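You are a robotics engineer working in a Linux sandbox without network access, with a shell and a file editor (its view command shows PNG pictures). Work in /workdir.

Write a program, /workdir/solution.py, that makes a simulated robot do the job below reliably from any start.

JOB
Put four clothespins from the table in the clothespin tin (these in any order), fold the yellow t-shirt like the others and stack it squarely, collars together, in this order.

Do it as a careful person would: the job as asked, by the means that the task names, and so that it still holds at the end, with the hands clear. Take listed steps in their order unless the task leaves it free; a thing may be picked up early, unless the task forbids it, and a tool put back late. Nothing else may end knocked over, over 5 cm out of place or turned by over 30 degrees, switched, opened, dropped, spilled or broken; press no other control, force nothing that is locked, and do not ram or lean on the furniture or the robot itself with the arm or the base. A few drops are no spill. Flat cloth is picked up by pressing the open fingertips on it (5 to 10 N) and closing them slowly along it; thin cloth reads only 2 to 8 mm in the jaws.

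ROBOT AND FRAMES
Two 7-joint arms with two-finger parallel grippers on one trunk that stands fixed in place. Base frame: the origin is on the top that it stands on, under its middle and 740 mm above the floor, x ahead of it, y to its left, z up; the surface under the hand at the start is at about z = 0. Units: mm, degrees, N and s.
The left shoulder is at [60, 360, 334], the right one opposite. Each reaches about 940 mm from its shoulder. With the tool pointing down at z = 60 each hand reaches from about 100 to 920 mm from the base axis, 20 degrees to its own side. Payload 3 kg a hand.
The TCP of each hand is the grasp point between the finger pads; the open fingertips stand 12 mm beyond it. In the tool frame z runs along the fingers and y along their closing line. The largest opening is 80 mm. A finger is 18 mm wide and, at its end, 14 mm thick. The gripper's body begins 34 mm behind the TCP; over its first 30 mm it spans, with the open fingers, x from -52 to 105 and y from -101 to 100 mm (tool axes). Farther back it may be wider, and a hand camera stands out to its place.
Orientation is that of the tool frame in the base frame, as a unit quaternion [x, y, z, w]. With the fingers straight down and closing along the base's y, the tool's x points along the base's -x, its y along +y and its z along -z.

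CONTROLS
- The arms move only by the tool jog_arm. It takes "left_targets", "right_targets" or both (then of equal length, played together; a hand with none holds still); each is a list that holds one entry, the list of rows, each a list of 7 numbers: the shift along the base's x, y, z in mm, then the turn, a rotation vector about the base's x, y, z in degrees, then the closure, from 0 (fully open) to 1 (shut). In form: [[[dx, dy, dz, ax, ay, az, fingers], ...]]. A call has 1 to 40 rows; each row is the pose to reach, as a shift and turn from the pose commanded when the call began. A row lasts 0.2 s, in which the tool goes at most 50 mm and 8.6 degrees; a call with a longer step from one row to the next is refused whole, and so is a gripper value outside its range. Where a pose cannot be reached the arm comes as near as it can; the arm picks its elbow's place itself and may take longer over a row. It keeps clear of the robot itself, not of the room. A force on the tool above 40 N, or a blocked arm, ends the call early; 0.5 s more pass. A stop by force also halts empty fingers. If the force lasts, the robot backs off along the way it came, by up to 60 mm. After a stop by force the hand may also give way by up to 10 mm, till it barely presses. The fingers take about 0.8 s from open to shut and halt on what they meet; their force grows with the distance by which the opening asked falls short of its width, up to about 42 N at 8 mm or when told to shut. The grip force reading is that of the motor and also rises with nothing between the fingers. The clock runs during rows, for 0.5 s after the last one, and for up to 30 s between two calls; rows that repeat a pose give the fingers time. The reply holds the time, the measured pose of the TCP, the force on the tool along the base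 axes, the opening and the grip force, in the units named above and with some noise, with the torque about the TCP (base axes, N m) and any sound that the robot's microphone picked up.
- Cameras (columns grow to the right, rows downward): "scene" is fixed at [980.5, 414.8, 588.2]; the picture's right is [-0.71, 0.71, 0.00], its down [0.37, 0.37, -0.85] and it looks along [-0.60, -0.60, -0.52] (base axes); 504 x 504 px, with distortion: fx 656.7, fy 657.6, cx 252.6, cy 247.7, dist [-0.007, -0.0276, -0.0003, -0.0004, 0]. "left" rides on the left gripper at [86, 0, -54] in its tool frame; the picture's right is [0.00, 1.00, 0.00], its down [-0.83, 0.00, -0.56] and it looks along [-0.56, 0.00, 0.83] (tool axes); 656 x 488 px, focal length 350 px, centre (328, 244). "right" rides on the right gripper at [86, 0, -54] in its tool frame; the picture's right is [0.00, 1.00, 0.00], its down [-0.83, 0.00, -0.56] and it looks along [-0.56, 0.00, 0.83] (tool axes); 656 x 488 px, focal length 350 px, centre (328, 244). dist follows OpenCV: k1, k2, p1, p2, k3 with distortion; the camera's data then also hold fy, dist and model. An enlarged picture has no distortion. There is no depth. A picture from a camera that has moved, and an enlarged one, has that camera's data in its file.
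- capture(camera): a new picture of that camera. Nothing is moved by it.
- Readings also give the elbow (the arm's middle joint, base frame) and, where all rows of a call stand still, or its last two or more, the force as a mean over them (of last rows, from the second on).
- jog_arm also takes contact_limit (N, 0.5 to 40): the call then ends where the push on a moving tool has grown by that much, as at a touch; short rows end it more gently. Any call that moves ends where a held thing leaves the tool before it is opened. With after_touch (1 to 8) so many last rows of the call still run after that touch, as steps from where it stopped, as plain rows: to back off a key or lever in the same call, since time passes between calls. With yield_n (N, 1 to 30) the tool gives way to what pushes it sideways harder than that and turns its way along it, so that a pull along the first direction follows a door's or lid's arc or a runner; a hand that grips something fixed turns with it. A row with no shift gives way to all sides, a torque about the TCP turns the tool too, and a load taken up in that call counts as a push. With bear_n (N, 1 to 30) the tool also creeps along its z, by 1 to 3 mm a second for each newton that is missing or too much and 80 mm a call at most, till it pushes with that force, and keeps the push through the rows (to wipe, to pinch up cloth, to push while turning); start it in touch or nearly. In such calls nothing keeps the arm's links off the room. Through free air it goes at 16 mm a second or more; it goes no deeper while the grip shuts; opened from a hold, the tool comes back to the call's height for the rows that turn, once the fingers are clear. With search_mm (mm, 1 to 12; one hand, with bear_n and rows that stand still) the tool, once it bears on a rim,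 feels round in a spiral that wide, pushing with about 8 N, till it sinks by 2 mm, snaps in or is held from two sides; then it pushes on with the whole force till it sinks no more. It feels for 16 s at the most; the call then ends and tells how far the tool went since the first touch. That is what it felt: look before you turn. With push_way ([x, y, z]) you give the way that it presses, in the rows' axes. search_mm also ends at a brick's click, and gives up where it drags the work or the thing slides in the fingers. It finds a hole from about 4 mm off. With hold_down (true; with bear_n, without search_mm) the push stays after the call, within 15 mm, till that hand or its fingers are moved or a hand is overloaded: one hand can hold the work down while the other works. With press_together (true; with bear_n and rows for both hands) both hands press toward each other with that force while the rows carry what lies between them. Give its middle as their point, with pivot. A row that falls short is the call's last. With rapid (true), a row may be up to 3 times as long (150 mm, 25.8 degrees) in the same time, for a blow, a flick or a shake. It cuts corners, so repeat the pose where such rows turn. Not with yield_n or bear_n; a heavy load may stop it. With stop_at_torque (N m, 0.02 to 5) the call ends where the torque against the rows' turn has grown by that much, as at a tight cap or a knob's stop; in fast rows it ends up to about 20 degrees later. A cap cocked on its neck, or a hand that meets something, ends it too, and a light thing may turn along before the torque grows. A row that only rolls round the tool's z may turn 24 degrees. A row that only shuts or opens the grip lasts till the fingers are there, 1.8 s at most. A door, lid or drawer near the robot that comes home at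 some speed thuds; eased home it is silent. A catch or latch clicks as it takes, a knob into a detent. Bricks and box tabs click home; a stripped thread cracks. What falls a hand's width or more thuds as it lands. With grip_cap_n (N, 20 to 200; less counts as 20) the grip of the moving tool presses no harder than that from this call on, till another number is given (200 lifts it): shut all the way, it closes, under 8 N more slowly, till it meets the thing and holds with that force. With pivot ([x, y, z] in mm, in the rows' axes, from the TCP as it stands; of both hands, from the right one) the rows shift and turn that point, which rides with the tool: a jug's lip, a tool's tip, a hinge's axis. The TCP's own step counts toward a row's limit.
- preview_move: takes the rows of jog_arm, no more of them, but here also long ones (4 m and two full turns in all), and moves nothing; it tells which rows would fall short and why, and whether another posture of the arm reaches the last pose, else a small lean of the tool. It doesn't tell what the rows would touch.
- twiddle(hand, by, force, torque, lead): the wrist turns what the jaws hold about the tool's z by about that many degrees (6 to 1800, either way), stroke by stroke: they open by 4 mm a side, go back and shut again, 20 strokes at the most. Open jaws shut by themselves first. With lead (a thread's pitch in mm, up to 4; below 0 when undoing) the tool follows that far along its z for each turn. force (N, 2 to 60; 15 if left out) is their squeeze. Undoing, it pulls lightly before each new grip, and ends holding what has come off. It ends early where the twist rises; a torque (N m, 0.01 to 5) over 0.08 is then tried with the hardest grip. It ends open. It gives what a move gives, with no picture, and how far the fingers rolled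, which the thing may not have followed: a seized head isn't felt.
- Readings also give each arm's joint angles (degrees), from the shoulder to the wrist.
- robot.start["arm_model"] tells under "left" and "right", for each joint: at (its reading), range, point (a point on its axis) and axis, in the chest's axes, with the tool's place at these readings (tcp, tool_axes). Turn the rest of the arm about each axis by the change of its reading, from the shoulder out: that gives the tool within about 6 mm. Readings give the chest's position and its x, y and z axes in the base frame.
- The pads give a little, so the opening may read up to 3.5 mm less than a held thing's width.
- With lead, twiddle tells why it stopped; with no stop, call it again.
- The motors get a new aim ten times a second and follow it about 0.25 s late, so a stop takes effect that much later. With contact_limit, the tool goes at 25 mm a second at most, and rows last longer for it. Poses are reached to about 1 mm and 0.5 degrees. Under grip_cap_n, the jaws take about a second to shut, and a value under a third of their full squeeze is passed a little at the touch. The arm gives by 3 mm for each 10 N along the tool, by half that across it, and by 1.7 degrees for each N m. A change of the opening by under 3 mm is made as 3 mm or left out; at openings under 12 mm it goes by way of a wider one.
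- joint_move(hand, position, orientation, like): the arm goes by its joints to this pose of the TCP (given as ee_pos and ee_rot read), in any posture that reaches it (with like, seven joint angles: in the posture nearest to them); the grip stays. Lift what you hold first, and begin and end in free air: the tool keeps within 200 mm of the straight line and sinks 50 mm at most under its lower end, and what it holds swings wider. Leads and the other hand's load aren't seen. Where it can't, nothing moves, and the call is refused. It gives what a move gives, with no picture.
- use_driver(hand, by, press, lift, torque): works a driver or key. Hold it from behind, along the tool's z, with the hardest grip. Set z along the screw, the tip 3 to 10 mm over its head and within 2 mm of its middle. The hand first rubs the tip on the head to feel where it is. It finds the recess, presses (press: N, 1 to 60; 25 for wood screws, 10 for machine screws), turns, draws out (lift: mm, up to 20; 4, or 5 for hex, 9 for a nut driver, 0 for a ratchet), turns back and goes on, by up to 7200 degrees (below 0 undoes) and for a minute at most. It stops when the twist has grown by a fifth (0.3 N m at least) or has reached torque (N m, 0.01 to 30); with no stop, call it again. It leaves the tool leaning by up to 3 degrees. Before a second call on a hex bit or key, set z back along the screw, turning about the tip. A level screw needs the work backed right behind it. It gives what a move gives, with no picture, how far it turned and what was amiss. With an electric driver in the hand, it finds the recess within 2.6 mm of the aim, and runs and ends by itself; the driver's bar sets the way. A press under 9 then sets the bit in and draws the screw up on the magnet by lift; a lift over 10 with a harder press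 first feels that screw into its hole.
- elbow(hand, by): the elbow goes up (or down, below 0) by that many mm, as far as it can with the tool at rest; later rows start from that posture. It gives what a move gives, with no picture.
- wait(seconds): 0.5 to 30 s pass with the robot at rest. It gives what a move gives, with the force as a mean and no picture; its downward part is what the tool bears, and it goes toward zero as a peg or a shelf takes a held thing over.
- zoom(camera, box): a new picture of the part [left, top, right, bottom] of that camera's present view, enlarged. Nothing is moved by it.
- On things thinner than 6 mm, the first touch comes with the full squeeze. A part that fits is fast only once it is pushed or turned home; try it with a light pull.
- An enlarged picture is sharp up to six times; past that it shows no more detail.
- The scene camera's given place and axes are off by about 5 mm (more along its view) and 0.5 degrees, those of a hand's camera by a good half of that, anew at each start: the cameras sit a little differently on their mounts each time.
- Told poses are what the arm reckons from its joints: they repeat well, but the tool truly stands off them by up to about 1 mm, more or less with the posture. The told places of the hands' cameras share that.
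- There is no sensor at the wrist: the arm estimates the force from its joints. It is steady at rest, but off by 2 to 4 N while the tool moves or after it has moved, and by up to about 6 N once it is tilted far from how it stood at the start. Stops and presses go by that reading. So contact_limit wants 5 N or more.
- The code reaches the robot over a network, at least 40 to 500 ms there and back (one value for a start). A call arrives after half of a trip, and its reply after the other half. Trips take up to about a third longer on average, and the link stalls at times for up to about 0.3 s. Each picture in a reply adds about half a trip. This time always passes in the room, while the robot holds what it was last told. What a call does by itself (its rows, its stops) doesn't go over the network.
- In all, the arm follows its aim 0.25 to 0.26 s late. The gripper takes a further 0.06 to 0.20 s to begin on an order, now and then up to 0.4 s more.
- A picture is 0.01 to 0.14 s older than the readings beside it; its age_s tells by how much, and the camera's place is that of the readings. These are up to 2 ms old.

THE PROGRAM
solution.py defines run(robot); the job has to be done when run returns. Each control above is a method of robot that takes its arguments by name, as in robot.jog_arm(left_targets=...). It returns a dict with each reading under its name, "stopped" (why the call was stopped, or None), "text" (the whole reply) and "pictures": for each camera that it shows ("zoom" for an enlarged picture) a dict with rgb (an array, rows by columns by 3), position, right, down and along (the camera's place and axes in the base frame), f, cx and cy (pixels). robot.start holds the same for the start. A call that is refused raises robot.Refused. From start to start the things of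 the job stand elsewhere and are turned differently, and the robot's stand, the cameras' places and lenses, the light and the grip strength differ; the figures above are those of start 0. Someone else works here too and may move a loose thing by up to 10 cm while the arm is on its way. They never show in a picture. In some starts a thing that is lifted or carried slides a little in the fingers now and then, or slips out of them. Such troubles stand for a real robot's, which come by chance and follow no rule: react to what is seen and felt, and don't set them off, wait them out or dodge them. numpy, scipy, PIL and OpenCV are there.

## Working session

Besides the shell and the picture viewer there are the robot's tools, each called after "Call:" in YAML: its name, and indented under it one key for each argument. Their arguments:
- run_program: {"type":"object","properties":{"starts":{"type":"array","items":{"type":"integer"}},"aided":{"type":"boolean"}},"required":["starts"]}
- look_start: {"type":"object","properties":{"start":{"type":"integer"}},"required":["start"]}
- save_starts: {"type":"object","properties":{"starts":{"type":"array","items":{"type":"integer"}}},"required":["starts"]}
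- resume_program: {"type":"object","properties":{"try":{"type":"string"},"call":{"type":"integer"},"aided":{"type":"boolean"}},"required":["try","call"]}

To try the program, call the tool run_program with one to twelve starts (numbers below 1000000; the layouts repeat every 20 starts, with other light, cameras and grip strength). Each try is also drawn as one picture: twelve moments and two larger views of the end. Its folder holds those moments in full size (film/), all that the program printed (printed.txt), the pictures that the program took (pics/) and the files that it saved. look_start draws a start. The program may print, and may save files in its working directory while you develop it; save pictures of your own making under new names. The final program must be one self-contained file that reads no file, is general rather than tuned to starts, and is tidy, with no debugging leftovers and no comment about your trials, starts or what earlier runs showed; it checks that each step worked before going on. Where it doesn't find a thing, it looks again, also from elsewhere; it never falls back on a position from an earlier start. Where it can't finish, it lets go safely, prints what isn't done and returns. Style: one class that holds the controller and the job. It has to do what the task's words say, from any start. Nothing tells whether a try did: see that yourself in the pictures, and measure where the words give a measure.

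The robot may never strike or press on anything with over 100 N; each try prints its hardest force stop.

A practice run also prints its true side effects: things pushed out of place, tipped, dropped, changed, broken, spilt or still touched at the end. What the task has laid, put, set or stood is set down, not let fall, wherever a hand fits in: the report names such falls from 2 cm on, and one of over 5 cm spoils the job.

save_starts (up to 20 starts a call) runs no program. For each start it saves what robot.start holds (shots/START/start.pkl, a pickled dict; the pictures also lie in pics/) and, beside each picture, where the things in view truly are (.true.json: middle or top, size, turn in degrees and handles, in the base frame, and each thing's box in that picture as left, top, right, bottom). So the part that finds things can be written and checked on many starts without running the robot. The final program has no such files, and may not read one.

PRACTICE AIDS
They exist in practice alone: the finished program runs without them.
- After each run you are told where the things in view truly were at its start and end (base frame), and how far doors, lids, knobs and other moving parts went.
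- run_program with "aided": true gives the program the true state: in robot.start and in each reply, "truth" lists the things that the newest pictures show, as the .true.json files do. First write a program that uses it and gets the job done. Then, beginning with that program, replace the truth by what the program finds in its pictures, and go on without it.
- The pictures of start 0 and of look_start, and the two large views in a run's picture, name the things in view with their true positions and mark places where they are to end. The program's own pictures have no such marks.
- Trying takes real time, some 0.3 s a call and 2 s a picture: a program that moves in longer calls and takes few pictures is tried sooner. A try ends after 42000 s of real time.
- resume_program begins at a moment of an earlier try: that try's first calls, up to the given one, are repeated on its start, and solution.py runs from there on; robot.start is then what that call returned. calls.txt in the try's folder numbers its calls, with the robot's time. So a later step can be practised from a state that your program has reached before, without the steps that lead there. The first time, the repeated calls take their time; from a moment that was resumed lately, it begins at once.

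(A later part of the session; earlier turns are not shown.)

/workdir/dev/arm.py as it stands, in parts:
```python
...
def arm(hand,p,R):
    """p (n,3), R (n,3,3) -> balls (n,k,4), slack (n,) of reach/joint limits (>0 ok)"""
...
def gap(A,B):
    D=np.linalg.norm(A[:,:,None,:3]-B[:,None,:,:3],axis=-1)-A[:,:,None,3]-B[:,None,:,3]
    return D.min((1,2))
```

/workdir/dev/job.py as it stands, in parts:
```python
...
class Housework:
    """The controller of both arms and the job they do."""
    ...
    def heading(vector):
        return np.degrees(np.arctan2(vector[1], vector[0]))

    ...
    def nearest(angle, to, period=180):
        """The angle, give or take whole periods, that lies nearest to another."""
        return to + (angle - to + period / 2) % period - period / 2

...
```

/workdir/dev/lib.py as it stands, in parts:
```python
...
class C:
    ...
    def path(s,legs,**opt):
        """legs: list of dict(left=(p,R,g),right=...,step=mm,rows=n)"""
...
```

View /tmp/a.png

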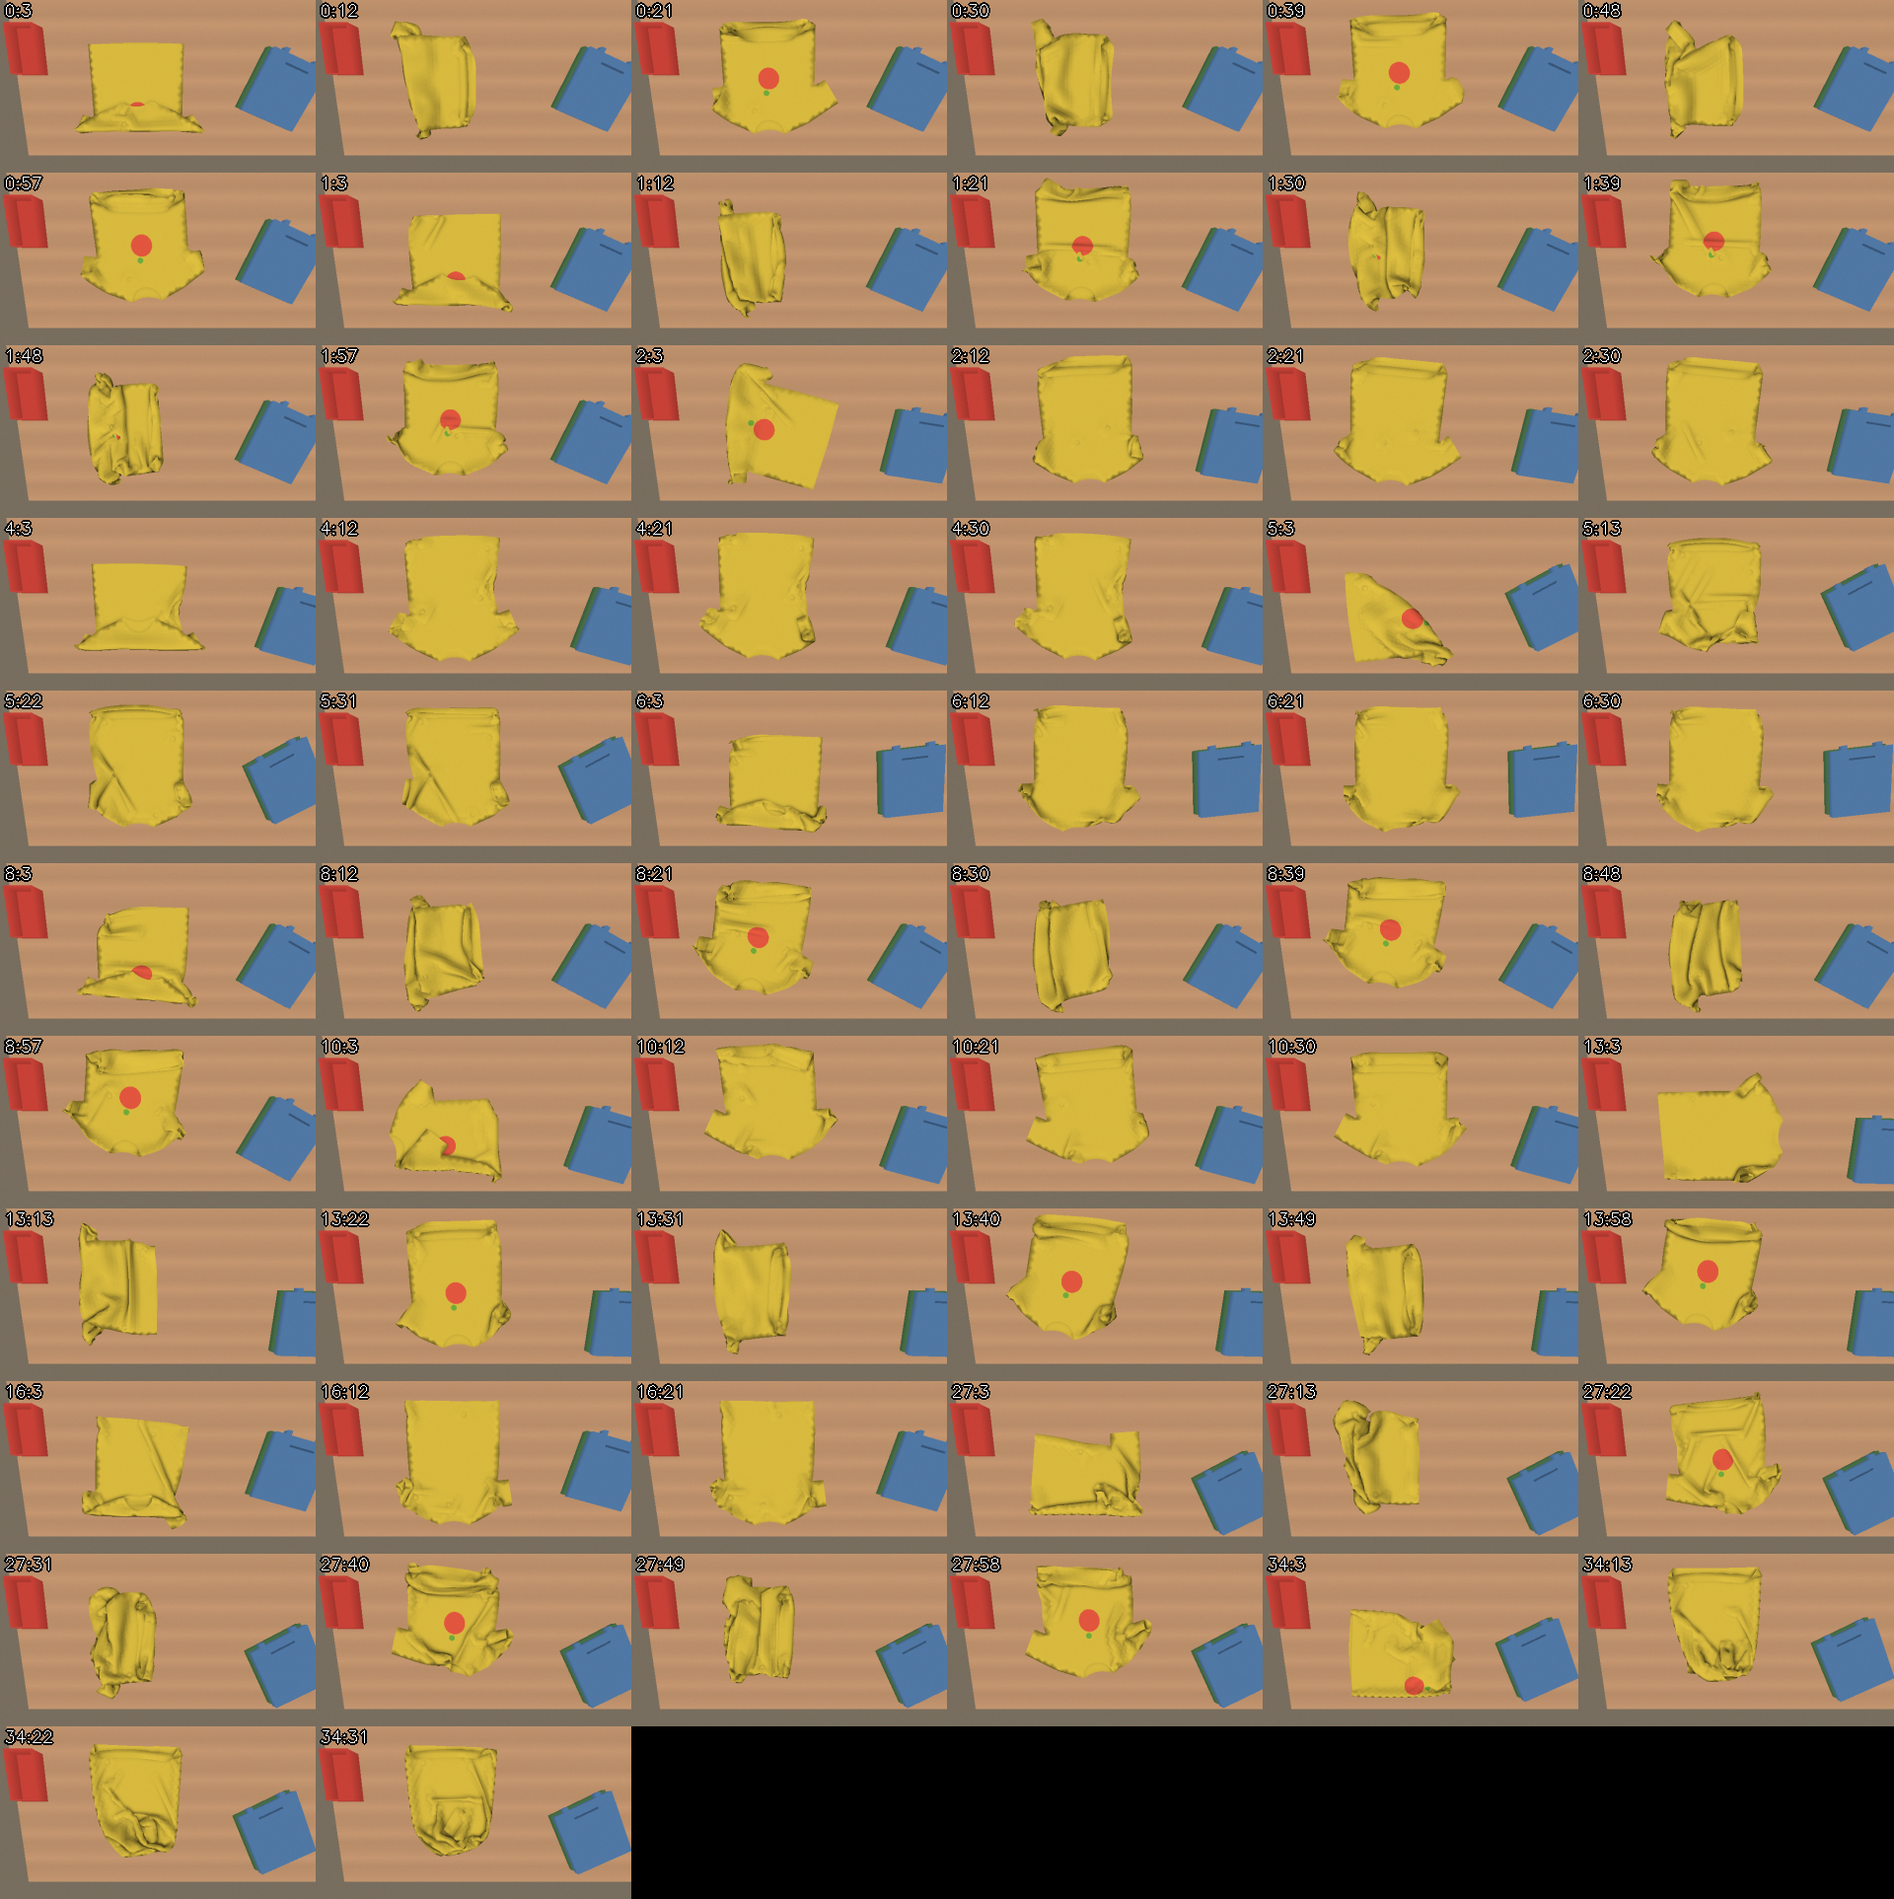

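```bash
cd /workdir; cat dev/arm.py; cat > /tmp/g1.py <<'EOF'
import sys;sys.path.insert(0,'/workdir/dev')
from arm import *
from job import *
U=Housework.upright
def ev(L,Rr,pl,pr):
    L,Rr=np.array(L,float),np.array(Rr,float); hd=Housework.nearest(Housework.heading((L-Rr)[:2]),90,360)
    a=arm('left',L[None],U(hd-180,pl).as_matrix()[None]); b=arm('right',Rr[None],U(hd,pr).as_matrix()[None])
    return f'{gap(a[0],b[0])[0]:4.0f}/{a[1][0]:4.0f}/{b[1][0]:4.0f}'
for name,L,Rr in [('easy 10',(424,105,14),(662,151,14)),('easy 10 nearer',(394,105,14),(632,151,14)),('easy',(350,150,14),(635,150,14)),('mid',(320,0,14),(605,0,14)),('mid250',(340,0,14),(590,0,14)),('mid -40',(320,-40,14),(605,-40,14)),('hard',(320,-100,14),(605,-100,14)),('hard slant',(320,-70,14),(600,-130,14)),('hard150',(320,-150,14),(605,-150,14))]:
    print(name,L,Rr)
    for pr in (-15,0,10): print('   far pitch',pr,[ev(L,Rr,pl,pr) for pl in (0,-10,-20,-30)])
EOF
python3 /tmp/g1.py
```

```text
import numpy as np
SIDE={'left':1,'right':-1}
def nrm(v): return v/np.maximum(np.linalg.norm(v,axis=-1,keepdims=True),1e-9)
def dot(a,b): return (a*b).sum(-1,keepdims=True)
HAND_BALLS=np.array([[0,-68,-66,40],[0,-23,-66,40],[0,23,-66,40],[0,68,-66,40],[-32,0,-58,26],[88,0,-58,26],[55,0,-85,22],[0,0,-12,26],[0,0,-120,52],[0,0,-165,56],[0,0,-215,56],[0,0,-245,50]],float)
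def arm(hand,p,R):
    """p (n,3), R (n,3,3) -> balls (n,k,4), slack (n,) of reach/joint limits (>0 ok)"""
    S=np.array([60,360*SIDE[hand],333.]); z=R[:,:,2]; P7=p-207*z; up=np.array([0,0,1.])
    u=nrm((P7-S)*[1,1,0])
    for _ in range(4):
        W=P7-88*u; d=np.linalg.norm(W-S,axis=1,keepdims=True); e=(W-S)/d
        n=nrm(np.cross(up,e)); v=np.cross(e,n)
        a=(326.6**2-392.8**2+d*d)/(2*d); E=S+a*e+np.sqrt(np.maximum(326.6**2-a*a,0))*v
        f=nrm(W-E); f=0.978*f+0.21*np.cross(n,f)
        k=np.cross(f,z); k=nrm(k*np.sign(dot(k,n))+0.1*n); u=nrm(np.cross(z,k))
    j6=np.degrees(np.arctan2(dot(np.cross(f,z),k),dot(f,z)))[:,0]
    yaw=np.degrees(np.arctan2(dot(R[:,:,0],k),dot(-R[:,:,0],u)))[:,0]
    j7=(-yaw*SIDE[hand]+209+0)%360-209
    slack=np.min([d[:,0]-215,705-d[:,0],3*(j6+25),3*(170-j6),3*(112-j7),3*(j7+200)],axis=0)
    pts=[S*[1,1,0.25]+0*p,S*[1,1,0.62]+0*p,S+0*p,(S+E)/2,E,E*.75+W*.25,(E+W)/2,E*.25+W*.75,W]
    rad=[95,80,95,75,85,70,65,75,75]
    B=np.concatenate([np.stack(pts,1),p[:,None]+np.einsum('nij,kj->nki',R,HAND_BALLS[:,:3])],1)
    return np.concatenate([B,np.broadcast_to(np.r_[rad,HAND_BALLS[:,3]][None,:,None],B.shape[:2]+(1,))],2),slack,dict(E=E,j6=j6,j7=j7,d=d[:,0])
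def gap(A,B):
    D=np.linalg.norm(A[:,:,None,:3]-B[:,None,:,:3],axis=-1)-A[:,:,None,3]-B[:,None,:,3]
    return D.min((1,2))
easy 10 (424, 105, 14) (662, 151, 14)
   far pitch -15 ['  22/ 105/ -53', '  37/  93/ -53', '  59/  22/ -53', '  77/ -15/ -53']
   far pitch 0 ['  -7/ 105/  -6', '  22/  93/  -6', '  46/  22/  -6', '  70/ -15/  -6']
   far pitch 10 [' -18/ 105/  21', '   6/  93/  21', '  35/  22/  21', '  63/ -15/  21']
easy 10 nearer (394, 105, 14) (632, 151, 14)
   far pitch -15 ['  27/  98/ -30', '  43/  56/ -30', '  67/  18/ -30', '  84/ -19/ -30']
   far pitch 0 ['   1/  98/  17', '  30/  56/  17', '  62/  18/  17', '  89/ -19/  17']
   far pitch 10 [' -10/  98/  43', '  14/  56/  43', '  44/  18/  43', '  73/ -19/  43']
easy (350, 150, 14) (635, 150, 14)
   far pitch -15 ['  94/  77/ -25', ' 117/  34/ -25', ' 144/ -10/ -25', ' 160/ -53/ -25']
   far pitch 0 ['  64/  77/  15', '  95/  34/  15', ' 126/ -10/  15', ' 152/ -53/  15']
   far pitch 10 ['  51/  77/  38', '  80/  34/  38', ' 110/ -10/  38', ' 135/ -53/  38']
mid (320, 0, 14) (605, 0, 14)
   far pitch -15 ['  84/ 105/  84', ' 115/  72/  84', ' 148/  29/  84', ' 184/ -12/  84']
   far pitch 0 ['  54/ 105/ 129', '  88/  72/ 129', ' 120/  29/ 129', ' 153/ -12/ 129']
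   far pitch 10 ['  42/ 105/ 139', '  73/  72/ 139', ' 107/  29/ 139', ' 135/ -12/ 139']
mid250 (340, 0, 14) (590, 0, 14)
   far pitch -15 ['  59/ 109/  97', '  95/  82/  97', ' 128/  31/  97', ' 161/ -11/  97']
   far pitch 0 ['  28/ 109/ 141', '  61/  82/ 141', '  95/  31/ 141', ' 128/ -11/ 141']
   far pitch 10 ['  19/ 109/ 135', '  49/  82/ 135', '  81/  31/ 135', ' 109/ -11/ 135']
mid -40 (320, -40, 14) (605, -40, 14)
   far pitch -15 ['  79/ 116/ 103', ' 111/  75/ 103', ' 142/ -28/ 103', ' 146/   0/ 103']
   far pitch 0 ['  49/ 116/ 150', '  84/  75/ 150', ' 112/ -28/ 150', ' 114/   0/ 150']
   far pitch 10 ['  36/ 116/ 130', '  69/  75/ 130', ' 103/ -28/ 130', ' 103/   0/ 130']
hard (320, -100, 14) (605, -100, 14)
   far pitch -15 ['  74/ 132/ 116', ' 107/  83/ 116', ' 132/   9/ 116', ' 135/ -47/ 116']
   far pitch 0 ['  42/ 132/ 137', '  79/  83/ 137', ' 100/   9/ 137', ' 101/ -47/ 137']
   far pitch 10 ['  28/ 132/ 118', '  62/  83/ 118', '  90/   9/ 118', '  90/ -47/ 118']
hard slant (320, -70, 14) (600, -130, 14)
   far pitch -15 ['  99/ 124/ 136', ' 135/ 103/ 136', ' 171/  36/ 136', ' 164/  -6/ 136']
   far pitch 0 ['  65/ 124/ 152', ' 101/ 103/ 152', ' 136/  36/ 152', ' 162/  -6/ 152']
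   far pitch 10 ['  58/ 124/ 118', '  92/ 103/ 118', ' 126/  36/ 118', ' 144/  -6/ 118']
hard150 (320, -150, 14) (605, -150, 14)
   far pitch -15 ['  70/ 147/ 105', ' 103/  87/ 105', ' 123/  22/ 105', ' 122/ -31/ 105']
   far pitch 0 ['  37/ 147/ 123', '  75/  87/ 123', ' 103/  22/ 123', ' 105/ -31/ 123']
   far pitch 10 ['  20/ 147/ 109', '  56/  87/ 109', '  91/  22/ 109', '  92/ -31/ 109']
```

```bash
cd /workdir; cat > /tmp/g2.py <<'EOF'
import sys;sys.path.insert(0,'/workdir/dev')
from arm import *
from job import *
U=Housework.upright
def ev(L,Rr,pl,pr):
    L,Rr=np.array(L,float),np.array(Rr,float); hd=Housework.nearest(Housework.heading((L-Rr)[:2]),90,360)
    a=arm('left',L[None],U(hd-180,pl).as_matrix()[None]); b=arm('right',Rr[None],U(hd,pr).as_matrix()[None])
    D=np.linalg.norm(a[0][0][:,None,:3]-b[0][0][None,:,:3],axis=-1)-a[0][0][:,None,3]-b[0][0][None,:,3]
    return f'{gap(a[0],b[0])[0]:4.0f}{divmod(int(D.argmin()),21)}/{a[1][0]:4.0f}/{b[1][0]:4.0f}'
for name,L,Rr in [('hard',(365,-170),(645,-170)),('hard slant',(365,-150),(635,-190)),('hard slant2',(365,-190),(635,-150)),('hard slant3',(380,-210),(635,-130)),('hard short',(390,-170),(630,-170)),('hard -220',(365,-220),(645,-220)),('easy slant3',(380,130),(635,210)),('easy slant4',(380,210),(635,130))]:
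    print(name,L,Rr)
    for z in (14,100): print('   z',z,[ev((*L,z),(*Rr,z),pl,0) for pl in (0,-10,-20)])
EOF
python3 /tmp/g2.py; grep -n "meet\|would" runs/008_*/printed.txt | cut -c1-420 | head
```

```text
hard (365, -170) (645, -170)
   z 14 ['  23(20, 7)/ 156/ 114', '  61(19, 7)/ 104/ 114', '  97(19, 7)/  43/ 114']
   z 100 ['  13(20, 7)/ 156/ 114', '  39(20, 6)/ 115/ 114', '  74(20, 6)/  66/ 114']
hard slant (365, -150) (635, -190)
   z 14 ['  31(20, 7)/ 154/ 135', '  68(19, 7)/ 131/ 135', ' 103(19, 7)/  60/ 135']
   z 100 ['  22(20, 7)/ 180/ 135', '  57(19, 7)/ 144/ 135', '  92(20, 6)/  88/ 135']
hard slant2 (365, -190) (635, -150)
   z 14 ['   8(20, 7)/ 128/  95', '  46(20, 6)/  79/  95', '  76(8, 7)/  28/  95']
   z 100 ['  -4(20, 6)/ 128/  95', '  21(20, 6)/  89/  95', '  57(20, 6)/  45/  95']
hard slant3 (380, -210) (635, -130)
   z 14 ['  -4(20, 7)/ 102/  73', '  32(20, 6)/  58/  73', '  53(8, 7)/  15/  73']
   z 100 [' -19(20, 6)/ 102/  73', '   5(20, 6)/  65/  73', '  41(20, 6)/  29/  73']
hard short (390, -170) (630, -170)
   z 14 [' -10(20, 7)/ 157/ 115', '  29(20, 7)/ 113/ 115', '  64(19, 7)/  53/ 115']
   z 100 [' -20(20, 7)/ 162/ 115', '  17(19, 7)/ 123/ 115', '  52(20, 6)/  74/ 115']
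hard -220 (365, -220) (645, -220)
   z 14 ['  18(20, 7)/ 127/ 100', '  57(20, 6)/ 106/ 100', '  94(20, 6)/  53/ 100']
   z 100 ['   6(20, 6)/ 137/ 100', '  32(20, 6)/ 113/ 100', '  68(20, 6)/  70/ 100']
easy slant3 (380, 130) (635, 210)
   z 14 ['   2(19, 7)/  89/ -25', '  22(19, 6)/ -43/ -25', '  40(19, 6)/  15/ -25']
   z 100 ['   2(19, 7)/  92/ -17', '  20(19, 6)/  79/ -17', '  37(19, 6)/  28/ -17']
easy slant4 (380, 210) (635, 130)
   z 14 [' 101(19, 7)/  73/  28', ' 130(19, 7)/  24/  28', ' 160(18, 7)/ -31/  28']
   z 100 [' 100(19, 7)/  52/  37', ' 129(19, 7)/  21/  37', ' 157(18, 7)/  -2/  37']
runs/008_start0/printed.txt:86:#80 pinch jog_arm real18 t=191.4 17r  L[480. -70. 244.] w37.0 F[-0.  2.  2.] j[ 20.  19.  26. 107.  -2.  62.  42.] R[ 580. -251.  153.] w37.1 F[0. 1. 0.] j[-51.  29.  63. 129. -38.  44. -98.]  left hand out of reach, approached as far as the arm can: row 10 (row 10: the arm would meet the other arm; short by 22.0 mm and 1.0 degrees)
runs/008_start3/printed.txt:130:#118 overview jog_arm real11 t=325.9 15r  L[379. -23. 172.] w40.0 F[-0. -1. -1.] j[ 29.   8.  20. 135.   1.  40.  48.] R[597. -57. 147.] w40.5 F[-1. -2.  0.] j[-30.  56.  70. 108. -60.  64. -91.]  left hand out of reach, approached as far as the arm can: row 3 (row 3: the arm would meet the other arm; short by 21.0 mm and 1.0 degrees)
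runs/008_start5/printed.txt:99:#93 pinch jog_arm real23 t=197.6 17r  L[474. -68. 244.] w37.4 F[-1.  2.  1.] j[ 16.  19.  31. 108.  -4.  61.  47.] R[ 576. -237.  153.] w36.7 F[ 0. -1.  0.] j[-58.  42.  73. 127. -54.  53. -90.]  left hand out of reach, approached as far as the arm can: row 10 (row 10: the arm would meet the other arm; short by 23.0 mm and 1.0 degrees)
```

```bash
cd /workdir; sed -n 1,137p dev/exp2.py | grep -n -i -A14 "shoulder" | head -80; sed -n 96,135p runs/008_start3/printed.txt | cut -c1-260
```

```text
126:        cloth, ink = self.see('shoulder lay'); self.robot.zoom(camera='left', box=[120, 0, 520, 340])
127-        if len(cloth) * 4 < 110e3: return
128-        import os
129-        self.stack(self.fold(cloth), os.getcwd()[-1] in '03')
130-        self.push(1, 150); self.push(-1, 150)
131-        if pins:
132-            self.move({'left': self.aside('left')})
133-            print('back', self.slide_tin(*self.tin_home))
134-
135-
136-def run(robot):
137-    Exp(Logged(robot)).run()
#90 lay jog_arm real74 t=226.3 10r  L[449. 148. 428.] w3.6 F[-1. -1. -1.] j[ 24. -21.   4. 126.   2.  75. -63.] R[ 450. -129.  428.] w3.1 F[-1. -2. -2.] j[  4. -21.  23. 125.   9.  75. -66.]  
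#91 lay jog_arm real39 t=228.3 1r {'contact_limit': 5} L[450. 167. 429.] w3.6 F[-0. -4. -2.] j[ 23. -23.   3. 128.   1.  75. -65.] R[ 450. -146.  430.] w2.9 F[-2.  2. -2.] j[  4. -23.  21. 126.   8.  75. -68.] stopped in row 1 (right hand): the force on the to
#92 lay jog_arm real114 t=234.2 24r  L[264. 160.  22.] w3.8 F[-1. -2.  0.] j[ 45.  14.  -2. 172.  -4.  -7. -42.] R[ 265. -140.   21.] w3.1 F[ 0. -1. -0.] j[ 46.  16.  -8. 168. -34.  -4. -18.]  
#93 lay jog_arm real22 t=236.5 3r  L[264. 159. 107.] w39.8 F[ 0. -2. -1.] j[ 39. -11.   7. 173.   4.  23. -48.] R[ 265. -140.  107.] w40.0 F[ 0. -2. -1.] j[ 24. -11.  29. 173.  17.  19. -54.]  
#94 overview jog_arm real8 t=240.1 12r  L[538.  70. 506.] w39.8 F[ 0. -2. -1.] j[ 26.  18.   1.  67.  12. 117.  30.] R[ 390. -390.  290.] w40.0 F[-1. -2. -2.] j[-31. -41.  26. 159.  19.  60. -81.]  
#95 overview capture real2 own [[261, -140, 2], [257, 174, 9], [584, 232, 12], [603, -185, 10]] neck [657.0, 30.0, 2.0] open 0.92 {'centre': [465.0, 26.0, 5.0], 'corners': [[603.0, -185.0, 10.0], [584.0, 232.0, 12.0], [246.0, 175.0, 11.0], [261.0, -140.0, 2.0]
== hem lay: area 141k ink 0 x 230.0..668.0 y -188.0..236.0
#96 run zoom real2 
#97 pinch jog_arm real29 t=245.7 14r  L[602. 156.  19.] w33.7 F[ 0. -2. -0.] j[ 16.  37.   4. 118.  -6.  25. -63.] R[ 612. -112.   20.] w37.1 F[ 1. -1. -1.] j[ -8.  46.  31. 110. -40.  35. -42.]  
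#98 pinch jog_arm real221 t=253.3 6r {'bear_n': 7} L[603. 156.  15.] w3.5 F[-2. -2.  7.] j[ 16.  37.   4. 118.  -6.  25. -63.] R[ 613. -112.   15.] w3.8 F[ 0. -2.  8.] j[ -7.  46.  31. 110. -41.  35. -42.]  
#99 lay jog_arm real99 t=256.2 10r  L[449. 145. 401.] w3.4 F[ 1. -1. -2.] j[ 17. -21.  11. 130.   4.  70. -64.] R[ 448. -124.  402.] w3.6 F[-1. -1. -1.] j[-22. -28.  46. 127.  20.  74. -76.]  
#100 lay jog_arm real190 t=262.4 21r  L[690. 144.  22.] w3.4 F[-0. -2. -0.] j[ 11.  47.   8.  97. -10.  36. -65.] R[ 692. -124.   23.] w3.6 F[-2. -1. -2.] j[-10.  56.  36.  93. -42.  46. -46.]  
#101 lay jog_arm real25 t=265.1 3r  L[690. 144. 106.] w40.5 F[-1. -1. -0.] j[ 10.  37.  10. 100.  -9.  44. -66.] R[ 690. -125.  105.] w39.8 F[ 1. -1. -1.] j[-15.  48.  41.  96. -38.  51. -48.]  
#102 overview jog_arm real10 t=269.2 12r  L[537.  70. 505.] w40.5 F[-0. -0.  0.] j[ 21.  18.   7.  67.  10. 116.  31.] R[ 390. -389.  290.] w39.8 F[ 2. -1. -1.] j[-42. -45.  36. 159.  28.  63. -88.]  
#103 raise_elbows elbow real7 t=270.9 {'hand': 'right', 'by': 200} R[ 390. -390.  290.] w39.8 F[ 0. -2. -1.] j[-22. -39.  17. 160.  13.  58. -75.]  right hand out of reach, approached as far as the arm can: row 1
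#104 overview capture real3 own [[332, -139, 2], [335, 175, 8], [611, 229, 12], [641, -200, 2]] neck [749.0, 17.0, -1.0] open 0.92 {'centre': [554.0, 17.0, 5.0], 'corners': [[685.0, -180.0, 4.0], [683.0, 182.0, 10.0], [328.0, 171.0, 2.0], [332.0, -139.0, 2.0]]
== shoulder lay: area 137k ink 0 x 320.0..734.0 y -204.0..230.0
#105 run zoom real4 
frame [334.  18.] -0.5473952508777505 length 400.97851472533426
side 1 {'left': (np.float64(315.97851472533426), np.float64(162.99606005662073)), 'right': (18, np.float64(138.28390339673572))}
#106 pinch jog_arm real28 t=278.2 21r  L[641. 168. 122.] w37.4 F[-0. -1. -1.] j[   0.   30.   20.  112.  -24.   43. -130.] R[355. 109. 103.] w36.7 F[-2. -1.  1.] j[-71. -35. 129. 124.  43.  41.  25.]  
#107 pinch jog_arm real23 t=280.5 4r  L[650. 178.  21.] w34.4 F[-0. -0. -1.] j[  -4.   43.   21.  109.  -27.   33. -146.] R[353. 156.  21.] w36.7 F[-1. -2. -1.] j[-78. -49. 139. 112.  52.  40.  29.]  
#108 pinch jog_arm real224 t=288.6 6r {'bear_n': 7} L[652. 177.  15.] w2.7 F[-1. -1.  7.] j[  -4.   44.   21.  108.  -27.   32. -146.] R[353. 156.  15.] w4.5 F[ 2. -4.  8.] j[-79. -50. 140. 111.  52.  39.  28.]  
#109 carry_over jog_arm real102 t=291.9 8r  L[648.  33.  24.] w2.7 F[-0. -1.  0.] j[   9.   50.   23.   95.  -27.   41. -136.] R[352.  60.  25.] w2.2 F[-0. -2. -2.] j[-77. -41. 138. 128.  56.  32.  18.]  
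#110 carry_over jog_arm real59 t=293.9 3r  L[649.  32. 114.] w39.8 F[ 0. -1. -1.] j[   6.   41.   27.   97.  -24.   48. -137.] R[351.  59. 112.] w40.3 F[ 0. -1. -3.] j[-66. -30. 124. 133.  42.  38.  26.]  
#111 overview jog_arm real34 t=299.0 21r  L[547.  67. 471.] w39.8 F[ 0. -1. -1.] j[ 16.  17.  14.  74.   7. 108.  16.] R[ 387. -351.  275.] w40.3 F[-0. -3.  0.] j[-18. -39.  21. 162.  16.  56. -65.]  
#112 overview jog_arm real6 t=300.4 2r  L[537.  71. 506.] w39.8 F[-1. -1. -1.] j[ 17.  18.  12.  68.   8. 116.  32.] R[ 390. -390.  290.] w40.3 F[ 1. -3. -0.] j[-20. -38.  15. 160.  11.  58. -74.]  
#113 overview capture real3 own [[325, -127, 2], [335, 66, 17], [641, 82, 36], [639, -201, 3]] neck [747.0, 19.0, -2.0] open 0.73 {'centre': [550.0, -2.0, 7.0], 'corners': [[749.0, 88.0, 8.0], [330.0, 118.0, 15.0], [325.0, -127.0, 2.0], [672.0, -187.0, 7.0]], 
== side: area 108k ink 0 x 312.0..734.0 y -208.0..120.0
side -1 {'right': (np.float64(315.97851472533426), np.float64(191.02344331408952)), 'left': (18, np.float64(121.79739469046189))}
#114 pinch jog_arm real29 t=306.1 17r  L[ 350. -104.   20.] w36.7 F[-1. -1.  0.] j[ 44.  34.  12. 125. -17.  23.  70.] R[ 647. -175.   20.] w34.3 F[ 1. -2. -0.] j[  -3.   43.   20.  109.  -26.   32. -145.]  
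#115 pinch jog_arm real256 t=313.9 6r {'bear_n': 7} L[ 350. -105.   15.] w4.1 F[-1. -1.  7.] j[ 45.  35.  12. 124. -18.  22.  70.] R[ 649. -175.   15.] w4.3 F[ 0. -0.  6.] j[  -3.   44.   20.  109.  -26.   32. -145.]  
#116 carry_over jog_arm real70 t=316.8 10r  L[351. -40.  25.] w4.1 F[ 0. -2.  0.] j[ 40.  28.  11. 136. -17.  18.  66.] R[649.  25.  25.] w4.3 F[-1. -2. -0.] j[  15.   55.   22.   86.  -26.   45. -132.]  
#117 carry_over jog_arm real243 t=323.2 3r  L[350. -40. 111.] w40.0 F[-1. -1. -1.] j[ 35.  15.  18. 139.  -9.  28.  60.] R[649.  25. 111.] w40.5 F[-2. -2. -1.] j[  12.   46.   26.   88.  -23.   51. -133.]  
#118 overview jog_arm real11 t=325.9 15r  L[379. -23. 172.] w40.0 F[-0. -1. -1.] j[ 29.   8.  20. 135.   1.  40.  48.] R[597. -57. 147.] w40.5 F[-1. -2.  0.] j[-30.  56.  70. 108. -60.  64. -91.]  left hand out of reach, approached as far as the arm can: row 3
Traceback (most recent call last):
```

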